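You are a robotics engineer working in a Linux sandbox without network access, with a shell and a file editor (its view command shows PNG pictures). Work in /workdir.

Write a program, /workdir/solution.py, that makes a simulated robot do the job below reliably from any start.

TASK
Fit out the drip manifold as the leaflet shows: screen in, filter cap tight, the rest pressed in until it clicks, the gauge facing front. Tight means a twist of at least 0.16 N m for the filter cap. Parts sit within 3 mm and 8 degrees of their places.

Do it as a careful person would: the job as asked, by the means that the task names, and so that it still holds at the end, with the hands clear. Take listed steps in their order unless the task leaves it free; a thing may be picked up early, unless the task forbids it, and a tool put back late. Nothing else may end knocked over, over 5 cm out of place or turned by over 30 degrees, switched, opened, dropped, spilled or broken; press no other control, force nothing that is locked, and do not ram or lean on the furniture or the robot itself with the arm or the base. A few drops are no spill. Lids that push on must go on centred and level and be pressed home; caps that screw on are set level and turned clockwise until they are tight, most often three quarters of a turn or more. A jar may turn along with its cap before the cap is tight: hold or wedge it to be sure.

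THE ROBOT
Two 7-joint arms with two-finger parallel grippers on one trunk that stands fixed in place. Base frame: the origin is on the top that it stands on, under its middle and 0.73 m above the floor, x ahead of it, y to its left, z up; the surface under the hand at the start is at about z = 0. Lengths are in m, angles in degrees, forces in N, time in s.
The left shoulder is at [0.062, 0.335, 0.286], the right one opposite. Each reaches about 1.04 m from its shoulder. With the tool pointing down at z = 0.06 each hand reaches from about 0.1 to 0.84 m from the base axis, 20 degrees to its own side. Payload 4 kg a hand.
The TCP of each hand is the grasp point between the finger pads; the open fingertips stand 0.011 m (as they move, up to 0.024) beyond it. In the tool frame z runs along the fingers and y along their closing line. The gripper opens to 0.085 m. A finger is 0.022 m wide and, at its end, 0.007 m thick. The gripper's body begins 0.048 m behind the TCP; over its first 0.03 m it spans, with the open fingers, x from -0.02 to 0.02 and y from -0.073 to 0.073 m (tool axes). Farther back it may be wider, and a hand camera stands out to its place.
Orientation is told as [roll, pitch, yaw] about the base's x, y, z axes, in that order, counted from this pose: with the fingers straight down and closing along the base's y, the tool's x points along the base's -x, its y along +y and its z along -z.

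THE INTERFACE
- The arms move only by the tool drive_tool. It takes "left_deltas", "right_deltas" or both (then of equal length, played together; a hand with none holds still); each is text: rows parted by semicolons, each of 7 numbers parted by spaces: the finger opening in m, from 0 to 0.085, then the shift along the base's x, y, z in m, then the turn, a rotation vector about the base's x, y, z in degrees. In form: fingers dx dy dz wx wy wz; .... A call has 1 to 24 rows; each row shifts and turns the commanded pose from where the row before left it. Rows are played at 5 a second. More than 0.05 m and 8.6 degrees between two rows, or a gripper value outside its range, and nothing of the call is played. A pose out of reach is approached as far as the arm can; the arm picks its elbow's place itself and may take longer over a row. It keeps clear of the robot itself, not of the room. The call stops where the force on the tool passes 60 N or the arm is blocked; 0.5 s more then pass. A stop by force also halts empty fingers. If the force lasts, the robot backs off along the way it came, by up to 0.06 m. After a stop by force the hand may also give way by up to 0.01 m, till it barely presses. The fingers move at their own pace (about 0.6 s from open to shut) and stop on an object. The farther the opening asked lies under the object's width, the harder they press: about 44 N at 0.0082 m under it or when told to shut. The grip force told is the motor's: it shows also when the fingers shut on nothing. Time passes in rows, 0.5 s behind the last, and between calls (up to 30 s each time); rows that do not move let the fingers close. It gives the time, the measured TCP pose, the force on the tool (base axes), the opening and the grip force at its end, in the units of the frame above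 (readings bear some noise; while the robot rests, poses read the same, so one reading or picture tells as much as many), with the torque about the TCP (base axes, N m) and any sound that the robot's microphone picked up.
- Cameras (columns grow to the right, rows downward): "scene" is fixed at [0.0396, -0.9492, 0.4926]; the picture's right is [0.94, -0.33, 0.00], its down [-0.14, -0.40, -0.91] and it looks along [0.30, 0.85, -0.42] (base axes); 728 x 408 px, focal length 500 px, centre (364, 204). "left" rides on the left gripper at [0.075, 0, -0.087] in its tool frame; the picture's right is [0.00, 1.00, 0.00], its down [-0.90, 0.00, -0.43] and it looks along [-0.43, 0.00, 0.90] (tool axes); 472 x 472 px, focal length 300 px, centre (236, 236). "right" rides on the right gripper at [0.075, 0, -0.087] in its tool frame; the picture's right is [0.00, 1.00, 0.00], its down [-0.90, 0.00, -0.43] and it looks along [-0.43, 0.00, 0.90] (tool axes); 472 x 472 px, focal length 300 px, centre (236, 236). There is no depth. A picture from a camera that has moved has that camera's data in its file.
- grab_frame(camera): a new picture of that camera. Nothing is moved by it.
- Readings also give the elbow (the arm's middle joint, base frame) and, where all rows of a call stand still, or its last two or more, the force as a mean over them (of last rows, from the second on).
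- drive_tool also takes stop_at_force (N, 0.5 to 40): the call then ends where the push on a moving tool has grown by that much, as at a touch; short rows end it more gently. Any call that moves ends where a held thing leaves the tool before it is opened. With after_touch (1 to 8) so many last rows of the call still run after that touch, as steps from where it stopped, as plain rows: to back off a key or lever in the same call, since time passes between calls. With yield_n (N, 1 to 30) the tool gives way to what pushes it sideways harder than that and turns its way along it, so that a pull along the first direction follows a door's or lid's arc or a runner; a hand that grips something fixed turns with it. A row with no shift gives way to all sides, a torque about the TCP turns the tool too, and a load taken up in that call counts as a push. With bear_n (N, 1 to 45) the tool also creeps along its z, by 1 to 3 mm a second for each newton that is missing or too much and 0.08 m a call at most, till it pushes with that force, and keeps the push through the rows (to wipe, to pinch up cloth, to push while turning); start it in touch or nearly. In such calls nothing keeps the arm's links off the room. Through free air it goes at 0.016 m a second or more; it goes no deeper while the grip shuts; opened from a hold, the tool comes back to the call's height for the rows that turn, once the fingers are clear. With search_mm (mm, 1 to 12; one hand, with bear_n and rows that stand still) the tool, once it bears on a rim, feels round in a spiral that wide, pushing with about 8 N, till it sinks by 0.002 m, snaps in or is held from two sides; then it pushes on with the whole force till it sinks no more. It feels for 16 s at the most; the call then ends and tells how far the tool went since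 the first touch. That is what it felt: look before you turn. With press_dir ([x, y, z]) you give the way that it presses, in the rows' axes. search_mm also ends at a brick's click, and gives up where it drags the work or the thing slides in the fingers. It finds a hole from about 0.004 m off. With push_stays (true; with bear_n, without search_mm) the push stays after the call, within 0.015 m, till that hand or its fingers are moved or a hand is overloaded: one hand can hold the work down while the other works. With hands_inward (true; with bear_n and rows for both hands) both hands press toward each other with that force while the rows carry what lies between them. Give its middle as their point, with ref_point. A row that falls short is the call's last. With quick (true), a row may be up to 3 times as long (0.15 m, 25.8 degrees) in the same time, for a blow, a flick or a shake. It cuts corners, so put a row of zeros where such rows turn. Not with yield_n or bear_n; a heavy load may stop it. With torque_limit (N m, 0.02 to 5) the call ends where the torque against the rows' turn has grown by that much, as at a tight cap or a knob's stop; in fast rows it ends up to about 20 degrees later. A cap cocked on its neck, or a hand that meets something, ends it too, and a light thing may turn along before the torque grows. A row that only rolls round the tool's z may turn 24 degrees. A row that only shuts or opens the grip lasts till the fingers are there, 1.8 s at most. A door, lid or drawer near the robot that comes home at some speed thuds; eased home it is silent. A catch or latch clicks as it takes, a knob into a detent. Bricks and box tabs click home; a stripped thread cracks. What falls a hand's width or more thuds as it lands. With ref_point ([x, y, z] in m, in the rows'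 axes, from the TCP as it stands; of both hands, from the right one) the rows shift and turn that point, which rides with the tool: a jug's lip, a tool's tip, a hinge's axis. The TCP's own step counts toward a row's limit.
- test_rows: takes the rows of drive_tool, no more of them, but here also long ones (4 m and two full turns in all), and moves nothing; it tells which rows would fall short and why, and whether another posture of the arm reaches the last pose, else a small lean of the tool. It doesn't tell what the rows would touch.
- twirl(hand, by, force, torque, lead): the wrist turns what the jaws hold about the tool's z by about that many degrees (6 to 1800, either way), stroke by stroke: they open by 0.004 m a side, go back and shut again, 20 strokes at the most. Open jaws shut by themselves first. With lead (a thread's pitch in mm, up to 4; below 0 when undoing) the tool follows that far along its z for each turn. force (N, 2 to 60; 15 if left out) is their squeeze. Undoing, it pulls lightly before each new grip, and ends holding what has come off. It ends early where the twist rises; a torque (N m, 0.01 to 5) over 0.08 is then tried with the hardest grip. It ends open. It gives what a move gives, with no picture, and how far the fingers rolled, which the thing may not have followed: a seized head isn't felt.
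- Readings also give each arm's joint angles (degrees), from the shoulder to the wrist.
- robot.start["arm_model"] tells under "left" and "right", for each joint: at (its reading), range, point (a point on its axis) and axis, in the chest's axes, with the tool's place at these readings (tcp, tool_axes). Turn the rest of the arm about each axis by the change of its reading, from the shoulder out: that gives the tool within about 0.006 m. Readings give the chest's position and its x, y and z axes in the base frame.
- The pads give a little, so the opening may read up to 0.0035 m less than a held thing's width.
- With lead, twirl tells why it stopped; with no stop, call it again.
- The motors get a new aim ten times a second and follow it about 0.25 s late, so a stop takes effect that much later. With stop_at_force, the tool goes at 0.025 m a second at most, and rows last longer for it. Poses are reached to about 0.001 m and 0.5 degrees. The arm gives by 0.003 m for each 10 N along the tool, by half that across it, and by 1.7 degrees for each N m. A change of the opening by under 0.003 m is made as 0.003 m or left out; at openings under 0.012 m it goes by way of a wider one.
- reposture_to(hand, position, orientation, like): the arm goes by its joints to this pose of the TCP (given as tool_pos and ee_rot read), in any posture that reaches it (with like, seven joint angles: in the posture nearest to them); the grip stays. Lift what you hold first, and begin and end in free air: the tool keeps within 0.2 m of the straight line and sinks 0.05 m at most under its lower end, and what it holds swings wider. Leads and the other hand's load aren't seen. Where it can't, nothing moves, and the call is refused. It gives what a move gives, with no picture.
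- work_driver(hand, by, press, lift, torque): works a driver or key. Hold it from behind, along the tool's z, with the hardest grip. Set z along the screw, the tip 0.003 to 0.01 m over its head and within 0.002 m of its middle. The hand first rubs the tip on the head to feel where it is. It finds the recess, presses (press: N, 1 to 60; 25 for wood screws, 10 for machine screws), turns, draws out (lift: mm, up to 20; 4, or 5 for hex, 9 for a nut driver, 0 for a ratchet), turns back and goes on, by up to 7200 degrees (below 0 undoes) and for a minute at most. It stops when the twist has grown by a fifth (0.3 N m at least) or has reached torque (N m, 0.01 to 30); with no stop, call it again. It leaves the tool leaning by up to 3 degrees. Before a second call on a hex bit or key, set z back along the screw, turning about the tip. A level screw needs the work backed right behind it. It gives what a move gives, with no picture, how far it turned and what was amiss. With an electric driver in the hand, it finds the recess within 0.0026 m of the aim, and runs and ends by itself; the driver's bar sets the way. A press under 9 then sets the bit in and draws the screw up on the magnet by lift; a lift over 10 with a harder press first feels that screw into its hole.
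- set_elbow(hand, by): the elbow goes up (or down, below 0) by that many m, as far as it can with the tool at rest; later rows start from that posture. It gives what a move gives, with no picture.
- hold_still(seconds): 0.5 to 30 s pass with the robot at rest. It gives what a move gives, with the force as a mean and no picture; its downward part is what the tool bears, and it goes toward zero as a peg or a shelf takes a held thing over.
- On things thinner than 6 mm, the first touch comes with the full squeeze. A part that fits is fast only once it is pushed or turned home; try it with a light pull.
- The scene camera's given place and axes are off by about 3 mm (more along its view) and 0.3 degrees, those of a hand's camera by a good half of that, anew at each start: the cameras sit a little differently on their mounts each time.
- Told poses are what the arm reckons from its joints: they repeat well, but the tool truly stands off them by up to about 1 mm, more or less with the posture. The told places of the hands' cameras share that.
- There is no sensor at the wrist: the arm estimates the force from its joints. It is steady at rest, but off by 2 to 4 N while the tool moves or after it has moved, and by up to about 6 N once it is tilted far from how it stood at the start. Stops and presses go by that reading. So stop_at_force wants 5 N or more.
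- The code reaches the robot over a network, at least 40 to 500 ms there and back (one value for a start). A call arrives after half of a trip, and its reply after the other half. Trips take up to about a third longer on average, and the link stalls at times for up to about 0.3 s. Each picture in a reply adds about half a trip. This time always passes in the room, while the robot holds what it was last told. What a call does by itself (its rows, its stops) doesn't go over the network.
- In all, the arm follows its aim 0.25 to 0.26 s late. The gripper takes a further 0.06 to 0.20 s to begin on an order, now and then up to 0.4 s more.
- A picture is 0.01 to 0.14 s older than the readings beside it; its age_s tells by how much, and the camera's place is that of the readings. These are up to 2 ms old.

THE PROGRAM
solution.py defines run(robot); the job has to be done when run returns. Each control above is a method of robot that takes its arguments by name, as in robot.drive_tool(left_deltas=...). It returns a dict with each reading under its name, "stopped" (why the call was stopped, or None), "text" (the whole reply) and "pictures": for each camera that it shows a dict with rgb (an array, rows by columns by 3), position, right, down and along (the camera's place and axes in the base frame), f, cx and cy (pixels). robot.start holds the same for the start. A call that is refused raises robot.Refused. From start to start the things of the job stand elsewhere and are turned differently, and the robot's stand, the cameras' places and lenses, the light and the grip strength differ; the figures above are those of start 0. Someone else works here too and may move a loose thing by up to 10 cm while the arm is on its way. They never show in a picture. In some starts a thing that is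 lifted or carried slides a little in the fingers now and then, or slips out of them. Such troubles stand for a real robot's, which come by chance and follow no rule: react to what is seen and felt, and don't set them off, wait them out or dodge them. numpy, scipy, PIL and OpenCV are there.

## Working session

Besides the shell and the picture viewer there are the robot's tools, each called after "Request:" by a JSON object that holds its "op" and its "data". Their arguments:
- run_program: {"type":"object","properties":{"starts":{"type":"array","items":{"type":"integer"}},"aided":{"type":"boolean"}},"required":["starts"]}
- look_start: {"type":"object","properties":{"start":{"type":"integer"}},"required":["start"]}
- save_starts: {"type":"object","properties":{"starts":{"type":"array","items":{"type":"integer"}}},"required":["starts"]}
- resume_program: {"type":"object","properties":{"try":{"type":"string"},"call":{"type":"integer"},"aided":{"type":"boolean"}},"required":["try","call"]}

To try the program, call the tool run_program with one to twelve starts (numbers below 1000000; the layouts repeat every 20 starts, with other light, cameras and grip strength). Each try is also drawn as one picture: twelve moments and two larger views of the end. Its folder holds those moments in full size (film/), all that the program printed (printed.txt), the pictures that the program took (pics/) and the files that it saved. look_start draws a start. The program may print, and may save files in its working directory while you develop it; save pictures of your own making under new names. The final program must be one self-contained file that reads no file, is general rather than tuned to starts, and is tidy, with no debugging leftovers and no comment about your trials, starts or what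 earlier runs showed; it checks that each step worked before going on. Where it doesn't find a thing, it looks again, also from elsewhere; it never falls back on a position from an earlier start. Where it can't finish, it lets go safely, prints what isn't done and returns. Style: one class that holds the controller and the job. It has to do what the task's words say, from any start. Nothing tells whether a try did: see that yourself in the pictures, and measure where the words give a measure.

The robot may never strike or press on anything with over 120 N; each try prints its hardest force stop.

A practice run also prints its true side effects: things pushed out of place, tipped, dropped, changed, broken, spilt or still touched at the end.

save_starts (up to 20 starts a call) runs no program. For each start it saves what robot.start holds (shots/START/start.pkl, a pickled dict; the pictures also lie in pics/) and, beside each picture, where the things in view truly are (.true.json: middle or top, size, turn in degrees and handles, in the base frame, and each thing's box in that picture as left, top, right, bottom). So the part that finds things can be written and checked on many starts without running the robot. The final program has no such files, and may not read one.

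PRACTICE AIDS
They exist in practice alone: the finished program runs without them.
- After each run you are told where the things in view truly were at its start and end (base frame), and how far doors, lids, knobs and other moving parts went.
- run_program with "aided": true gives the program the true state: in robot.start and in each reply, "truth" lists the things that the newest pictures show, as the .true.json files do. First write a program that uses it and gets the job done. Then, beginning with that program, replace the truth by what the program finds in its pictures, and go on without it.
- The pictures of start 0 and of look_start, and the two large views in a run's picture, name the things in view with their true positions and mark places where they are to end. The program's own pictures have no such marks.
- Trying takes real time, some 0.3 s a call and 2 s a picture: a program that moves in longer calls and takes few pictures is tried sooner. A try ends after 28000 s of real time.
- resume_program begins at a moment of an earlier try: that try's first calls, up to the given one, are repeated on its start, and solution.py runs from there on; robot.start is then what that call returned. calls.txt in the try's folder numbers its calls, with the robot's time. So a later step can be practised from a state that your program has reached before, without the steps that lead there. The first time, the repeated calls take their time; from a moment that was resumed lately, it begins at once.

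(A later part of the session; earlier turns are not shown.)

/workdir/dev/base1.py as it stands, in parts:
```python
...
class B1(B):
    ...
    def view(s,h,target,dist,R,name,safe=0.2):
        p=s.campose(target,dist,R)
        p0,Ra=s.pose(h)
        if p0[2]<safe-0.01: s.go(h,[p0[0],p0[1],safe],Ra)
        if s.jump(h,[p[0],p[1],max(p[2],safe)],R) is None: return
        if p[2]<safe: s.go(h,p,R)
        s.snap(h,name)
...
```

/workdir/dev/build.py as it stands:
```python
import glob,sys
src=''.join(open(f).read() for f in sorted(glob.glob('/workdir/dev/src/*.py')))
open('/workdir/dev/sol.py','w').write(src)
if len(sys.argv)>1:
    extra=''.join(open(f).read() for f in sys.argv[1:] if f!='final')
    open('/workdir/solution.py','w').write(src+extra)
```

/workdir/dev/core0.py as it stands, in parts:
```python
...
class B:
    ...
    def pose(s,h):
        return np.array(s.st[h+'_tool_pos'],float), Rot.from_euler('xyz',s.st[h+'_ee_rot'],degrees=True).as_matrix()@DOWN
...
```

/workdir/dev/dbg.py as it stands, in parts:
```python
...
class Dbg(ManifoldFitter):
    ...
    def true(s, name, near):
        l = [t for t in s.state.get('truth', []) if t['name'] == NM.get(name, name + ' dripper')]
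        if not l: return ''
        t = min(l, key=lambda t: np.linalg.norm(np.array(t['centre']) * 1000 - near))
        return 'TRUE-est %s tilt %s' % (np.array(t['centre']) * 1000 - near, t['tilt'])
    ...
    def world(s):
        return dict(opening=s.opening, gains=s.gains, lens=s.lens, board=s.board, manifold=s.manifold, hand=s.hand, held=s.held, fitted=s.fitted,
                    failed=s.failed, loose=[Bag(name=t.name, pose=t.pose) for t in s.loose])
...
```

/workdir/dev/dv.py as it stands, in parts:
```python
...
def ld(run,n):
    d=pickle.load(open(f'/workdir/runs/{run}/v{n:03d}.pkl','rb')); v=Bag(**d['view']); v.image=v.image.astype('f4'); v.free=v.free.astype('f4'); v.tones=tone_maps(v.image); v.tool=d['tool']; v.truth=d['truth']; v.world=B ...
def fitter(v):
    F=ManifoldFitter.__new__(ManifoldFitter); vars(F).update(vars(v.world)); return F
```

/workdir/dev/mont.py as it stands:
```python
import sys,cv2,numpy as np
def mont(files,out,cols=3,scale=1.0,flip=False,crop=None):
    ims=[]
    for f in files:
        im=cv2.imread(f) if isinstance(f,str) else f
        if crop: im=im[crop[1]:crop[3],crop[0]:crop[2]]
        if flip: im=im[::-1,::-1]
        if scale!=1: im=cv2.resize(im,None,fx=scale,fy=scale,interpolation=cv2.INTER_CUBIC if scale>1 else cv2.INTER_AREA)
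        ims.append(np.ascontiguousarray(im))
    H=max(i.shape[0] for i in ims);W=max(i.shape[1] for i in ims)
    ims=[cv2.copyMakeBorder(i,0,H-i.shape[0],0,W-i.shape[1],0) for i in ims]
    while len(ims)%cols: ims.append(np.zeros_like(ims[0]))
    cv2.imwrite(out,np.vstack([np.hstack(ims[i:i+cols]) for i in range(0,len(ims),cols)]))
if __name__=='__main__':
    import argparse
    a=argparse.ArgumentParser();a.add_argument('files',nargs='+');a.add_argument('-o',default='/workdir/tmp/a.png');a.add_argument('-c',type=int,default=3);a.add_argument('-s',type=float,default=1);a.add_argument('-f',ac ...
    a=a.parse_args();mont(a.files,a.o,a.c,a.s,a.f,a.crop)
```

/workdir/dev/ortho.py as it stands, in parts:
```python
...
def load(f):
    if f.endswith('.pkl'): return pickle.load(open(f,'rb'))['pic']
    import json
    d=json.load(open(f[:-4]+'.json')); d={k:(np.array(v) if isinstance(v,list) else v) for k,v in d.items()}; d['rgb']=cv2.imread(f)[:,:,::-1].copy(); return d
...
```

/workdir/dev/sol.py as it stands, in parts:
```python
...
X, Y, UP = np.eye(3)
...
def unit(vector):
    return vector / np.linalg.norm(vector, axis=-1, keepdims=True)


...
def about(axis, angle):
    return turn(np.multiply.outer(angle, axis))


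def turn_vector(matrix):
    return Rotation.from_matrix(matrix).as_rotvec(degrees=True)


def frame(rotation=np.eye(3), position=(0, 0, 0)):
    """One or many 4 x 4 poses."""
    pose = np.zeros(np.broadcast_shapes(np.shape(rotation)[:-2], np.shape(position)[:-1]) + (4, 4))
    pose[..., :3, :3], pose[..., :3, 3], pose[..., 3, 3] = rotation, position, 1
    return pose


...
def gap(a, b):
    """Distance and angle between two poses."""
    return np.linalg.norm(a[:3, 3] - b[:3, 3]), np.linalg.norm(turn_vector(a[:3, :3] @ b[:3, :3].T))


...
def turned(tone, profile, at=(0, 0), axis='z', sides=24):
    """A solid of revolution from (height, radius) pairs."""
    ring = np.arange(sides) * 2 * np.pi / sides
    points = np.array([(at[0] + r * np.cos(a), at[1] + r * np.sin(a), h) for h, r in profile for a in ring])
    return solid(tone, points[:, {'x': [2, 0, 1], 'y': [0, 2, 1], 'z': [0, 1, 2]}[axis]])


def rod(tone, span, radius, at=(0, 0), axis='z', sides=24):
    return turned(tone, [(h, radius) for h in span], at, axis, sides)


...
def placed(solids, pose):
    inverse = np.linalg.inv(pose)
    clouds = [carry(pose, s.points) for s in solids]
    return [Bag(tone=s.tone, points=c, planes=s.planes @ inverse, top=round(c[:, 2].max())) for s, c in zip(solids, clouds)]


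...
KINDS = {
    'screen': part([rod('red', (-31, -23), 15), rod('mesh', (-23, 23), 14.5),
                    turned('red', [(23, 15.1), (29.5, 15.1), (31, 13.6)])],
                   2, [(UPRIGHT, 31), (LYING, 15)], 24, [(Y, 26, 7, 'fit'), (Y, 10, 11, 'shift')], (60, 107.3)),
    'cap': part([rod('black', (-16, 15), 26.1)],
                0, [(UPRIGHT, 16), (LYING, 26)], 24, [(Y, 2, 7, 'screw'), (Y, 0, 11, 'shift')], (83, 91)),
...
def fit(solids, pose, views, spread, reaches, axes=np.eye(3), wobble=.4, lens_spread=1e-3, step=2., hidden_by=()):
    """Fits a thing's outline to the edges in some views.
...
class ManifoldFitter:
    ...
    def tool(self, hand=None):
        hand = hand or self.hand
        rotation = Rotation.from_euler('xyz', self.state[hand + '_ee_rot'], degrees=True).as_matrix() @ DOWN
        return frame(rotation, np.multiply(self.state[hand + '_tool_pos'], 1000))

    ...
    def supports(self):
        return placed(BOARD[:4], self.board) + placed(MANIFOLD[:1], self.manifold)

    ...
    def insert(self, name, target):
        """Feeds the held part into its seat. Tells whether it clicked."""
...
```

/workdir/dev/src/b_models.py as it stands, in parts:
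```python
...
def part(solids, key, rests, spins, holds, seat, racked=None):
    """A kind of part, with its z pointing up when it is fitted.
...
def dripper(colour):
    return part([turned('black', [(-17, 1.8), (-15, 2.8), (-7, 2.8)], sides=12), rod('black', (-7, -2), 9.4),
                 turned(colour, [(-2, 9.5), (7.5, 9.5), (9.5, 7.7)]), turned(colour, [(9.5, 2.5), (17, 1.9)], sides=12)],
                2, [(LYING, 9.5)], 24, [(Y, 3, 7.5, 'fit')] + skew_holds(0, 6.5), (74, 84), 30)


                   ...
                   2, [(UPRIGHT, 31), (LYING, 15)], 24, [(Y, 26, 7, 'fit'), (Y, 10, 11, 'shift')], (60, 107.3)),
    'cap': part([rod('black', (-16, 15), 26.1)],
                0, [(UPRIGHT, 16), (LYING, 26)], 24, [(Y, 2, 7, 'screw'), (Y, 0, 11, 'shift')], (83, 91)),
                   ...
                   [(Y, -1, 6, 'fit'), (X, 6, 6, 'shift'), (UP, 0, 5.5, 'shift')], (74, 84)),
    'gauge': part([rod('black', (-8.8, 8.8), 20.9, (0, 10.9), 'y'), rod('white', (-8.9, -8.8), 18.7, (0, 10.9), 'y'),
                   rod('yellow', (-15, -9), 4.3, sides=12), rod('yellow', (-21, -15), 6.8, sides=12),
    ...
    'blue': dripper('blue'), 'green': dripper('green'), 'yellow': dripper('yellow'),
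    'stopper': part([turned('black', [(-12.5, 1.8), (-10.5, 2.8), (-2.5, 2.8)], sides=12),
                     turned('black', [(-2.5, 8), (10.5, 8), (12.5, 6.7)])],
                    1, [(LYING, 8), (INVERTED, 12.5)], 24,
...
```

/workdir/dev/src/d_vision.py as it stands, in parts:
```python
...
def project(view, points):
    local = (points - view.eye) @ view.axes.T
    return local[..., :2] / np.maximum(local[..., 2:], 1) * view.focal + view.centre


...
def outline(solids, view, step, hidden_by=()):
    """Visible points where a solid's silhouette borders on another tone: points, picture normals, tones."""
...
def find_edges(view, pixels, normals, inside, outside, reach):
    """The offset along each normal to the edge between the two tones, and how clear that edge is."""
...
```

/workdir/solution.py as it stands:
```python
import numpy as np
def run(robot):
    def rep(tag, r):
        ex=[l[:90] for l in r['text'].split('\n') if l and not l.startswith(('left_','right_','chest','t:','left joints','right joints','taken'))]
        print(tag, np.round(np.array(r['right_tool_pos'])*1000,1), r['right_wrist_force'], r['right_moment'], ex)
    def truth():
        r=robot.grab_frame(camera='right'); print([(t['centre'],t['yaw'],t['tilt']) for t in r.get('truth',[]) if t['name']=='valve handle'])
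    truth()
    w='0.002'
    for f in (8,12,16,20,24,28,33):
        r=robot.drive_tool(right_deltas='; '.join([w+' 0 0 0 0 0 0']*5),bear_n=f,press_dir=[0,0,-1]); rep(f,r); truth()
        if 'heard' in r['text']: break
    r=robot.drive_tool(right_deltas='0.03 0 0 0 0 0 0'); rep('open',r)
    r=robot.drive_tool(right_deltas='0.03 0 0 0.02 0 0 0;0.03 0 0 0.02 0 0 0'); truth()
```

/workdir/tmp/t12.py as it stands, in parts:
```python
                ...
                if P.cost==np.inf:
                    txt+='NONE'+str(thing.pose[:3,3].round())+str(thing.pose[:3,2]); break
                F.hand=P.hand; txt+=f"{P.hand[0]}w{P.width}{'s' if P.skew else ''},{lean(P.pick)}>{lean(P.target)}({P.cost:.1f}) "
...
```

View /workdir/tmp/a.png

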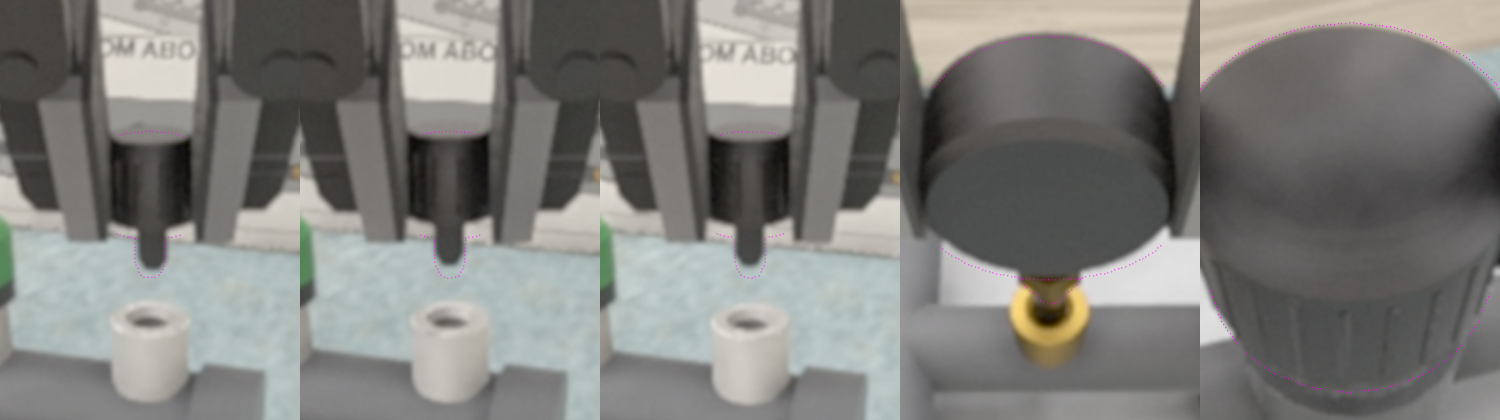

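```bash
cd /workdir; cat > tmp/t27.py <<'EOF'
import sys; sys.path.insert(0,'/workdir/dev')
from dv import *
import re
name=sys.argv[1]
def gauge(p):
    R,y1,r2,yb,yf,rw,zc=p
    return [turned('black',[(yf,R),(y1,R),(yb,r2)],(0,zc),'y',32),rod('white',(yf-.1,yf),rw,(0,zc),'y',32)]+KINDS['gauge'].solids[2:]
def cap(p):
    R,z1,r2,z2,r3,z3,r0=p
    return [turned('black',[(-16,r0),(z1,R),(z2,r2),(z3,r3)],sides=32)]
def stopper(p):
    R,z1,r2,z2,z0,rb,rt=p
    return [turned('black', [(-12.5, rt), (-10.5, rb), (z0, rb)], sides=12),turned('black', [(z0, R), (z1, R), (z2, r2)])]
def drip(p):
    R,z1,r2,z2,z0,rb,rt,rn,zn,rn2,zb=p
    return [turned('black', [(-17, rt), (-15, rb), (z0, rb)], sides=12), rod('black', (z0, zb), R),turned(name, [(zb, R), (z1, R), (z2, r2)]), turned(name, [(z2, rn),(zn,rn), (17, rn2)], sides=12)]
model,p={'gauge':(gauge,[20.9,6,19,8.8,-8.8,18.7,10.9]),'cap':(cap,[26,11,24.5,14,15,16,26]),'stopper':(stopper,[8,10.5,6.7,12.5,-2.5,2.8,1.8])}.get(name,(drip,[9.5,7.5,7.7,9.5,-7,2.8,1.8,2.6,14,1.9,-2]))
p=np.array(p,float); sets=[]
for run in('014_start8','014_start16'):
  cur=None
  for l in open(f'runs/{run}/log.txt'):
    m=re.search(r"plan (\w+)",l)
    if m: cur=m[1]
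    m=re.search(r' v(\d+) (picked|line)',l)
    if m and cur==name and len(sets)<9:
        n=int(m[1]); v=ld(run,n)
        if m[2]=='picked':
            P=min((t for t in v.world.loose if t.name==name),key=lambda t:np.linalg.norm(t.pose[:3,3]-v.tool[:3,3])).pose; sets.append([[ld(run,n-2),ld(run,n-1),v],P])
        elif name in('gauge','cap'): sets.append([[v],v.tool@np.linalg.inv(v.world.held.grasp)])
def resid(p):
    M=model(p); E=[]
    for S in sets:
        for v,P in zip(S[0],S[2]):
            pts,n,i,o=outline(placed(M,P),v,1.,S[3])
            if len(pts)>8: e,w=find_edges(v,project(v,pts),n,i,o,3); E.append(np.mean(np.minimum(e**2,2)*w+2*(1-w)))
    return np.mean(E)
for it in range(4):
    for S in sets:
        H=fitter(S[0][0]).supports()
        S[1]=fit(model(p),S[1],S[0],(1,1,.3,.1,.1,1) if len(S[0])>1 else (.4,.4,.2,.1,.1,.1),(4,3,2),step=1.,wobble=.3,hidden_by=H)[0]
        S[2:]=[[fit(model(p),S[1],[v],(.3,.3,.02,.02,.02,.3),(3,2),step=1.,wobble=0,hidden_by=H)[0] for v in S[0]],H]
    if it==0: print(name,len(sets),resid(p))
    for k in range(len(p)):
        best=min((resid(p+d*np.eye(len(p))[k])+abs(d)*.003,d) for d in(-.8,-.25,0,.25,.8)); p[k]+=best[1]
    print(p,best[0])
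EOF
(python3 tmp/t27.py gauge; python3 tmp/t27.py stopper) > tmp/o1.txt & (python3 tmp/t27.py cap; python3 tmp/t27.py green) > tmp/o2.txt; wait; cat tmp/o1.txt tmp/o2.txt
```

```text
gauge 4 0.39793280826024724
[20.9   6.8  19.25  8.8  -9.05 18.7  10.9 ] 0.3397998384051326
[20.9   6.8  19.25  8.8  -9.05 18.7  10.9 ] 0.3138383670774898
[20.9   6.55 19.25  8.8  -9.05 18.7  10.9 ] 0.26452089604005913
[20.9   6.55 19.25  8.8  -9.05 18.7  10.9 ] 0.26153567475201145
stopper 9 0.3230785880346741
[ 8.25  9.7   6.45 12.5  -2.25  2.8   1.8 ] 0.2572637848299477
[ 8.25  9.45  6.45 12.5  -2.25  2.8   1.8 ] 0.24848570270350218
[ 8.25  9.2   6.45 12.5  -2.25  2.8   1.8 ] 0.24718636893589402
[ 8.25  9.2   6.2  12.5  -2.25  2.8   1.8 ] 0.24832986203408539
cap 6 0.5692715289141602
[26.25 11.25 24.5  14.   15.   16.   26.  ] 0.49637992382541213
[26.25 11.5  24.5  14.   15.   16.   26.  ] 0.4632241244717998
[26.25 11.75 24.5  14.   15.   16.   26.  ] 0.427131222250254
[26.25 11.75 24.5  14.   15.   16.   26.  ] 0.40873427263239687
green 8 0.5311623525856862
[ 9.5   7.25  7.45  9.25 -6.75  2.8   1.8   2.85 14.    1.9  -2.  ] 0.5092708547123431
[ 9.5   7.25  7.45  9.25 -6.75  2.8   1.55  3.1  14.    1.9  -2.  ] 0.49720073649479507
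[ 9.5   7.25  7.45  9.25 -6.75  2.8   1.55  3.1  14.    1.9  -2.  ] 0.49573879437775714
[ 9.5   7.25  7.45  9.25 -6.75  2.8   1.55  3.1  14.    1.9  -2.  ] 0.4958218365092241
```

```bash
cd /workdir; python3 - <<'EOF'
p='dev/src/b_models.py'; s=open(p).read()
s=s.replace('''turned(colour, [(-2, 9.5), (7.5, 9.5), (9.5, 7.7)]), turned(colour, [(9.5, 2.5), (17, 1.9)], sides=12)],''','''turned(colour, [(-2, 9.5), (7.3, 9.5), (9.3, 7.5)]), turned(colour, [(9.3, 3), (14, 3), (17, 1.9)], sides=12)],''')
s=s.replace("part([rod('black', (-16, 15), 26.1)],","part([turned('black', [(-16, 26.1), (11.7, 26.2), (14, 24.5), (16, 15)])],")
s=s.replace("part([rod('black', (-8.8, 8.8), 20.9, (0, 10.9), 'y'), rod('white', (-8.9, -8.8), 18.7, (0, 10.9), 'y'),","part([turned('black', [(-8.9, 20.9), (6.5, 20.9), (8.9, 19.2)], (0, 10.9), 'y'), rod('white', (-9, -8.9), 18.7, (0, 10.9), 'y'),")
s=s.replace('''[(-12.5, 1.8), (-10.5, 2.8), (-2.5, 2.8)], sides=12),
                     turned('black', [(-2.5, 8), (10.5, 8), (12.5, 6.7)])],''','''[(-12.5, 1.8), (-10.5, 2.8), (-2.3, 2.8)], sides=12),
                     turned('black', [(-2.3, 8.15), (9.3, 8.15), (12.5, 6.3)])],''')
open(p,'w').write(s)
EOF
python3 dev/build.py; sed -i "s/txt+='NONE'+str(thing.pose\[:3,3\].round())+str(thing.pose\[:3,2\]); break/txt+='NONE'+str(thing.pose[:3,3].round())+str(thing.pose[:3,2]); why(F,thing); break/" tmp/t12.py; python3 tmp/t12.py 0 5; python3 - <<'EOF'
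import json
for i in range(20):
    th={}
    for c in ['scene','left','right']:
        for t in json.load(open(f'/workdir/shots/{i}/pics/000_{c}.true.json'))['things']: th[t['name']]=t
    print(i,[ (n[:5],[round(1000*x) for x in th[n]['centre'][:2]],th[n]['yaw'],th[n]['tilt']) for n in ('valve handle','manifold work board','drip manifold') if n in th])
EOF
```

```text
    left 112 8 8 [(52, 38, [-7.5, 14.0, 22.5]), (52, 38, [-7.5, 14.0, 22.5]), (52, 45, [-6.5, 11.100000381469727, -657.2999877929688]), (52, 45, [-6.5, 11.100000381469727, -657.2999877929688])]
    right 112 8 0 []
5 18s scr:lw30,0>0(-0.0)  cap:lw52,25>25(1.5) lw52,0>0(-0.0)  han:NONE[173. 293.   8.][0.73 0.68 0.  ] gau:lw64,0>0(4.1) rw42,45>45(2.8)  yel:rw19,43>45(2.4)  blu:rw19,1>0(3.1) rw19,38>52(2.1)  gre:rw19,1>0(3.0) rw19,38>52(1.9)  sto:rw16,42>45(2.9)  blu:rw27s,46>45(8.9) lw19,52>38(2.3)  gre:lw19,6>15(3.5) lw19,45>45(2.1)  sto:lw16,38>52(2.9)  yel:lw19,33>32(4.2) rw19,38>52(2.6) 
0 [('valve', [187, 251], 144.0, 90), ('manif', [375, -70], -90.0, 0), ('drip ', [325, -70], -90.0, 0)]
1 [('valve', [214, 191], -77.0, 90), ('manif', [375, -70], -90.0, 0), ('drip ', [325, -70], -90.0, 0)]
2 [('manif', [375, 30], -90.0, 0), ('drip ', [325, 30], -90.0, 0)]
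3 [('valve', [206, 328], -47.0, 90), ('manif', [375, -70], -90.0, 0), ('drip ', [311, 11], 23.0, 1)]
4 [('valve', [169, 254], -143.0, 90), ('manif', [325, 30], -90.0, 0), ('drip ', [275, 30], -90.0, 0)]
5 [('valve', [173, 293], 133.0, 90), ('manif', [375, -70], -90.0, 0), ('drip ', [325, -70], -90.0, 0)]
6 [('valve', [234, 341], 79.0, 90), ('manif', [375, 130], -90.0, 0), ('drip ', [325, 130], -90.0, 0)]
7 [('valve', [183, 264], -16.0, 90), ('manif', [375, -70], -90.0, 0), ('drip ', [332, 45], 5.0, 1)]
8 [('valve', [214, 287], -53.0, 90), ('manif', [375, -20], -90.0, 0), ('drip ', [325, -20], -90.0, 0)]
9 [('valve', [234, 298], 65.0, 90), ('manif', [375, 30], -90.0, 0), ('drip ', [321, 46], 11.0, 1)]
10 [('valve', [178, 366], -134.0, 90), ('manif', [325, 130], -90.0, 0), ('drip ', [275, 130], -90.0, 0)]
11 [('manif', [325, 80], -90.0, 0), ('drip ', [275, 80], -90.0, 0)]
12 [('valve', [210, 288], -88.0, 90), ('manif', [375, 80], -90.0, 0), ('drip ', [326, 47], -15.0, 1)]
13 [('manif', [375, 80], -90.0, 0), ('drip ', [325, 80], -90.0, 0)]
14 [('valve', [192, 455], 174.0, 90), ('manif', [375, 80], -90.0, 0), ('drip ', [325, 80], -90.0, 0)]
15 [('valve', [162, 316], 38.0, 90), ('manif', [325, 80], -90.0, 0), ('drip ', [275, 80], -90.0, 0)]
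16 [('valve', [215, 360], -156.0, 90), ('manif', [375, 80], -90.0, 0), ('drip ', [325, 80], -90.0, 0)]
17 [('manif', [375, 130], -90.0, 0), ('drip ', [325, 130], -90.0, 0)]
18 [('valve', [191, 261], -101.0, 90), ('manif', [375, 30], -90.0, 0), ('drip ', [325, 30], -90.0, 0)]
19 [('valve', [211, 279], -27.0, 90), ('manif', [375, 30], -90.0, 0), ('drip ', [325, 30], -90.0, 0)]
```

```bash
cd /workdir; grep -h "search_mm" runs/*/log.txt runs/*/printed.txt | cut -c1-520 | head; grep -h "bear_n" runs/014_start*/log.txt | sed -E 's/ +/ /g' | cut -c1-200 | head -30
```

```text
 412   812       drive l {'bear_n': 10, 'search_mm': 4} p [365.3 -94.7  78.5] F [-0.6, -2.7, 1.6] w 15.2 g 41 ['the left tool went since the first touch: [0.0085, 0.0022, -0.0117]', 'stopped in row 2 (left hand): it sank and bears again, or is held from two sides; the commanded pose is now the measured one']
 532  1026       drive l {'bear_n': 10, 'search_mm': 4} p [307.2  13.3  88.6] F [-1.0, 4.0, 1.3] w 18.9 g 41 ['the left tool went since the first touch: [-0.0009, 0.0009, -0.0078]', 'stopped in row 2 (left hand): it sank and bears again, or is held from two sides; the commanded pose is now the measured one']
 283   577       drive r {'bear_n': 10, 'search_mm': 4} p [ 374.5 -168.7   87.3] F [13.9, 5.2, 7.9] w 18.9 g 42 ['the right tool went since the first touch: [-0.0018, -0.0016, 0.0]']
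 357   696       drive l {'bear_n': 10, 'search_mm': 4} p [305.6 -86.4  86.3] F [-0.2, -1.1, 4.9] w 18.9 g 40 ['the left tool went since the first touch: [-0.003, 0.0014, -0.01]', 'heard: snap', 'stopped in row 2 (left hand): it sank and bears again, or is held from two sides; the commanded pose is now the measured one']
 394   764       drive l {'bear_n': 10, 'search_mm': 4} p [ 305.8 -124.8   89.1] F [-1.8, 0.3, 3.4] w 18.9 g 40 ['the left tool went since the first touch: [-0.002, -0.0002, -0.0081]', 'stopped in row 2 (left hand): it sank and bears again, or is held from two sides; the commanded pose is now the measured one']
 436   838       drive l {'bear_n': 10, 'search_mm': 4} p [ 319.4 -145.4   84.6] F [-1.0, 0.1, 1.3] w 15.3 g 41 ['the left tool went since the first touch: [0.0025, 0.0054, -0.0109]', 'stopped in row 2 (left hand): it sank and bears again, or is held from two sides; the commanded pose is now the measured one']
 245 499 drive l {'bear_n': 28.279999999999998} p [325.6 92. 113.8] F [-7.5, 5.8, 25.3] w 42.0 g 40 ['heard: snap']
 281 565 drive l {'bear_n': 28.559999999999995} p [376.2 27.1 85. ] F [-4.7, 8.6, 30.1] w 18.9 g 41 ['heard: snap']
 301 600 drive l {'bear_n': 28.629999999999995} p [357.7 -18.7 94.6] F [-7.3, 4.5, 30.1] w 18.9 g 41 ['heard: snap']
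 336 657 drive l {'bear_n': 28.559999999999995} p [345.3 -66.7 88.2] F [-2.8, 4.7, 29.0] w 18.9 g 41 ['heard: snap']
 412 812 drive l {'bear_n': 10, 'search_mm': 4} p [365.3 -94.7 78.5] F [-0.6, -2.7, 1.6] w 15.2 g 41 ['the left tool went since the first touch: [0.0085, 0.0022, -0.0117]', 'stopped in row 2 (left han
 413 813 drive l {'bear_n': 28.77} p [367.1 -94.5 76.8] F [-2.8, 4.4, 30.5] w 15.2 g 41 []
 449 872 drive l {'bear_n': 28.209999999999997} p [355.5 -97.7 90.1] F [-1.1, 4.4, 28.0] w 15.6 g 41 []
 495 955 drive r {'bear_n': 27.229999999999997} p [ 377.9 -106.9 85.1] F [-1.5, 1.3, 26.5] w 15.6 g 39 ['heard: snap']
 532 1026 drive l {'bear_n': 10, 'search_mm': 4} p [307.2 13.3 88.6] F [-1.0, 4.0, 1.3] w 18.9 g 41 ['the left tool went since the first touch: [-0.0009, 0.0009, -0.0078]', 'stopped in row 2 (left han
 534 1028 drive l {'bear_n': 28.84} p [307.3 13.1 86.8] F [-3.8, 7.9, 28.5] w 18.9 g 41 ['heard: snap']
 569 1087 drive l {'bear_n': 28.0} p [307.9 -25.2 85.9] F [-0.9, 7.1, 28.2] w 18.9 g 41 ['heard: snap']
 606 1149 drive l {'bear_n': 27.65} p [306.7 -63.1 90.4] F [-4.8, 8.3, 27.4] w 16.0 g 40 ['heard: snap']
 641 1209 drive l {'bear_n': 28.629999999999995} p [ 304.8 -100.6 88.1] F [-4.3, 10.4, 29.2] w 18.9 g 40 ['heard: snap']
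 212 439 drive r {'bear_n': 28.7} p [325.1 -11.1 118.5] F [-6.5, -6.5, 28.5] w 18.0 g 41 ['heard: snap']
 231 473 drive r {'bear_n': 28.07} p [356.8 -80.7 96.4] F [-5.7, -4.8, 27.3] w 18.9 g 40 ['heard: snap']
 250 506 drive r {'bear_n': 28.979999999999997} p [ 357.5 -118.3 95.3] F [-5.4, -4.4, 27.9] w 19.2 g 41 ['heard: snap']
 283 577 drive r {'bear_n': 10, 'search_mm': 4} p [ 374.5 -168.7 87.3] F [13.9, 5.2, 7.9] w 18.9 g 42 ['the right tool went since the first touch: [-0.0018, -0.0016, 0.0]']
 285 579 drive r {'bear_n': 28.349999999999998} p [ 375.2 -168.3 85.7] F [13.5, 2.6, 28.2] w 18.9 g 41 ['heard: snap']
 321 636 drive r {'bear_n': 28.349999999999998} p [ 377.9 -206.3 85.7] F [0.5, 0.2, 29.0] w 15.6 g 40 ['heard: snap']
 357 696 drive l {'bear_n': 10, 'search_mm': 4} p [305.6 -86.4 86.3] F [-0.2, -1.1, 4.9] w 18.9 g 40 ['the left tool went since the first touch: [-0.003, 0.0014, -0.01]', 'heard: snap', 'stopped in ro
 394 764 drive l {'bear_n': 10, 'search_mm': 4} p [ 305.8 -124.8 89.1] F [-1.8, 0.3, 3.4] w 18.9 g 40 ['the left tool went since the first touch: [-0.002, -0.0002, -0.0081]', 'stopped in row 2 (left h
 396 766 drive l {'bear_n': 28.209999999999997} p [ 305.8 -124.6 87.5] F [-3.7, 6.3, 29.2] w 18.9 g 40 ['heard: snap']
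 436 838 drive l {'bear_n': 10, 'search_mm': 4} p [ 319.4 -145.4 84.6] F [-1.0, 0.1, 1.3] w 15.3 g 41 ['the left tool went since the first touch: [0.0025, 0.0054, -0.0109]', 'stopped in row 2 (left ha
 437 840 drive l {'bear_n': 28.49} p [ 321.7 -145.2 81.1] F [-1.0, 9.5, 28.5] w 15.6 g 41 []
```

```bash
cd /workdir; cat > tmp/t28.py <<'EOF'
import sys; sys.path.insert(0,'/workdir/dev')
from dv import *
import re
def sight(kind,expected,tool,view):
    s=unit(expected[:3,3]-view.eye); y=tool[:3,1]; axes=np.c_[np.cross(y,s),y,s]; T=[]
    for shift,tilt in product((0,-2.5,2.5,-5,5,-8,8,-11,11),(0,-12,12)):
        start=frame(about(y,float(tilt))@expected[:3,:3],expected[:3,3]+shift*axes[:,0])
        pose,sup,_=fit(kind.solids,start,[view],(1.2,.5,.1,.5,3,.5),(4,2,2),axes,wobble=0,step=1.5)
        d,a=gap(pose,expected); T.append((np.nan_to_num(sup[0])-.015*d-.008*a,sup[0],(pose[:3,3]-expected[:3,3])@axes[:,0],turn_vector(pose[:3,:3]@expected[:3,:3].T)@y))
    return max(T)
for run in sys.argv[1:]:
  for n in [int(m) for m in re.findall(r' v(\d+) line',open(f'runs/{run}/log.txt').read())]:
    v=ld(run,n); F=fitter(v); name=F.held.name; kind=KINDS[name]; P=v.tool@np.linalg.inv(F.held.grasp); y=v.tool[:3,1]; o=[]; t0=time.time()
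    s=unit(P[:3,3]-v.eye)
    for sh,ti in((0*UP,0),(5*UP,0),(5*s,0),(0*UP,12),(0*UP,-12)):
        r=sight(kind,frame(about(y,float(ti))@P[:3,:3],P[:3,3]+sh),v.tool,v); o.append('%.2f %5.1f %3.0f'%r[1:])
    print(run[-2:],'%3d'%n,name[:4],' | '.join(o),'el%.0f'%np.degrees(np.arcsin(-s[2])),'%.1fs'%((time.time()-t0)/5))
EOF
python3 tmp/t28.py 014_start8 > tmp/o1.txt & python3 tmp/t28.py 014_start16 > tmp/o2.txt; wait; cat tmp/o1.txt tmp/o2.txt
```

```text
t8  13 scre 0.92  -1.7  -0 | 0.69   0.5  -1 | 0.67  -1.2   0 | 0.92  -1.7 -12 | 0.92  -1.7  12 el60 0.1s
t8  24 cap 0.61  -2.8   3 | 0.70   1.3   1 | 0.61  -5.3  10 | 0.61  -3.4  -6 | 0.61  -2.8  15 el54 0.1s
t8  35 hand 0.99  -2.8   1 | 0.91  -0.1   6 | 0.69  -2.6  -5 | 0.99  -2.8 -11 | 0.99  -2.8  13 el54 0.1s
t8  60 gaug 0.95  -0.6  -3 | 0.54   1.1  -1 | 0.54   1.1   1 | 0.95  -0.6 -15 | 0.98  -2.9  -3 el71 0.1s
t8  65 yell 1.00  -1.8  -0 | 0.79   1.8  -2 | 0.73  -1.5   1 | 1.00  -1.8 -12 | 1.00  -1.8  11 el42 0.1s
t8  70 blue 1.00  -2.5   0 | 0.95   1.1  -2 | 0.75  -2.2   0 | 1.00  -2.5 -12 | 1.00  -2.5  11 el42 0.1s
t8  78 gree 0.88   1.3  -0 | 0.88   6.2  -0 | 0.78   1.5   1 | 0.88   1.3 -12 | 0.89   1.1  10 el2 0.1s
t8  86 stop 0.92   0.5  -4 | 0.92   5.5  -4 | 0.92   1.0  12 | 0.89   1.0  -1 | 0.92   0.5   8 el4 0.1s
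t8  94 blue 0.79  -0.8  -2 | 0.79   4.2  -1 | 0.74  -0.8  -4 | 0.76  -0.7 -12 | 0.79  -0.8  10 el9 0.1s
t8 102 gree 0.79  -1.9  -0 | 0.75   2.8  -2 | 0.81  -1.9  -1 | 0.79  -1.9 -12 | 0.80  -2.0  10 el16 0.1s
t8 112 stop 0.81  -1.7  -4 | 0.78   3.3  -1 | 1.00  -0.9   4 | 0.75  -0.2  -1 | 0.81  -1.7   8 el12 0.1s
16  14 scre 0.91   0.2  -0 | 0.78   2.2  -1 | 0.69   0.7   1 | 0.91   0.2 -12 | 0.91   0.2  12 el60 0.1s
16  22 cap 0.65  -2.0   3 | 0.53   2.2   1 | 0.51  -4.0   7 | 0.67  -2.3  -8 | 0.65  -2.0  15 el54 0.1s
16  57 gaug 0.82  -0.4   0 | 0.52   1.9  -5 | 0.53  -0.3   5 | 0.82  -0.4 -11 | 0.82  -0.4  12 el57 0.2s
16  65 yell 0.72  -0.0   0 | 0.71   5.0   0 | 0.88  -0.1  -0 | 0.71   0.5  -7 | 0.72  -0.0  12 el2 0.1s
16  70 blue 0.74  -0.1  -0 | 0.86   1.7  -6 | 0.64   0.4  -1 | 0.74  -0.1 -12 | 0.74  -0.1  12 el69 0.1s
16  78 gree 0.82  -2.7  -1 | 0.81   2.0  -2 | 0.78  -2.5  -0 | 0.82  -2.7 -13 | 0.82  -2.7  11 el17 0.1s
16  86 stop 1.00  -1.4  -1 | 0.80   3.3  -1 | 0.83  -1.2  -1 | 1.00  -1.4 -13 | 1.00  -1.4  11 el19 0.1s
16  90 stop 1.00  -1.2  -1 | 0.96   3.5  -1 | 0.82  -1.5  -7 | 1.00  -1.2 -13 | 1.00  -1.2  11 el19 0.1s
16  94 stop 1.00  -2.3  -0 | 1.00   2.6   3 | 0.82  -2.5  -5 | 0.98  -2.2  -9 | 1.00  -2.3  12 el18 0.1s
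16 103 stop 1.00  -2.0  -1 | 0.89   2.9   4 | 0.88  -2.2  -5 | 1.00  -1.9  -9 | 1.00  -2.0  11 el18 0.1s
16 115 stop 0.98   0.2   1 | 1.00   5.2  -3 | 0.95   0.5  13 | 0.97   0.6  -2 | 0.98   0.2   9 el5 0.1s
16 123 blue 0.66   0.7  -3 | 0.64   5.5  -3 | 0.67   1.3   2 | 0.63   0.8 -12 | 0.66   0.7   9 el9 0.1s
16 131 gree 0.65  -1.7  -2 | 0.61   3.1  -2 | 0.69  -1.7  -4 | 0.58  -1.7 -12 | 0.65  -1.7  10 el9 0.1s
16 139 stop 0.96  -0.9  -3 | 0.95   3.8  -0 | 0.81  -1.2  -4 | 0.93  -1.0 -13 | 0.96  -0.9   9 el18 0.1s
16 147 yell 0.94  -1.7  -1 | 0.96   3.2  -1 | 0.75  -1.9  -6 | 0.94  -1.7 -13 | 0.94  -1.7  11 el16 0.1s
```

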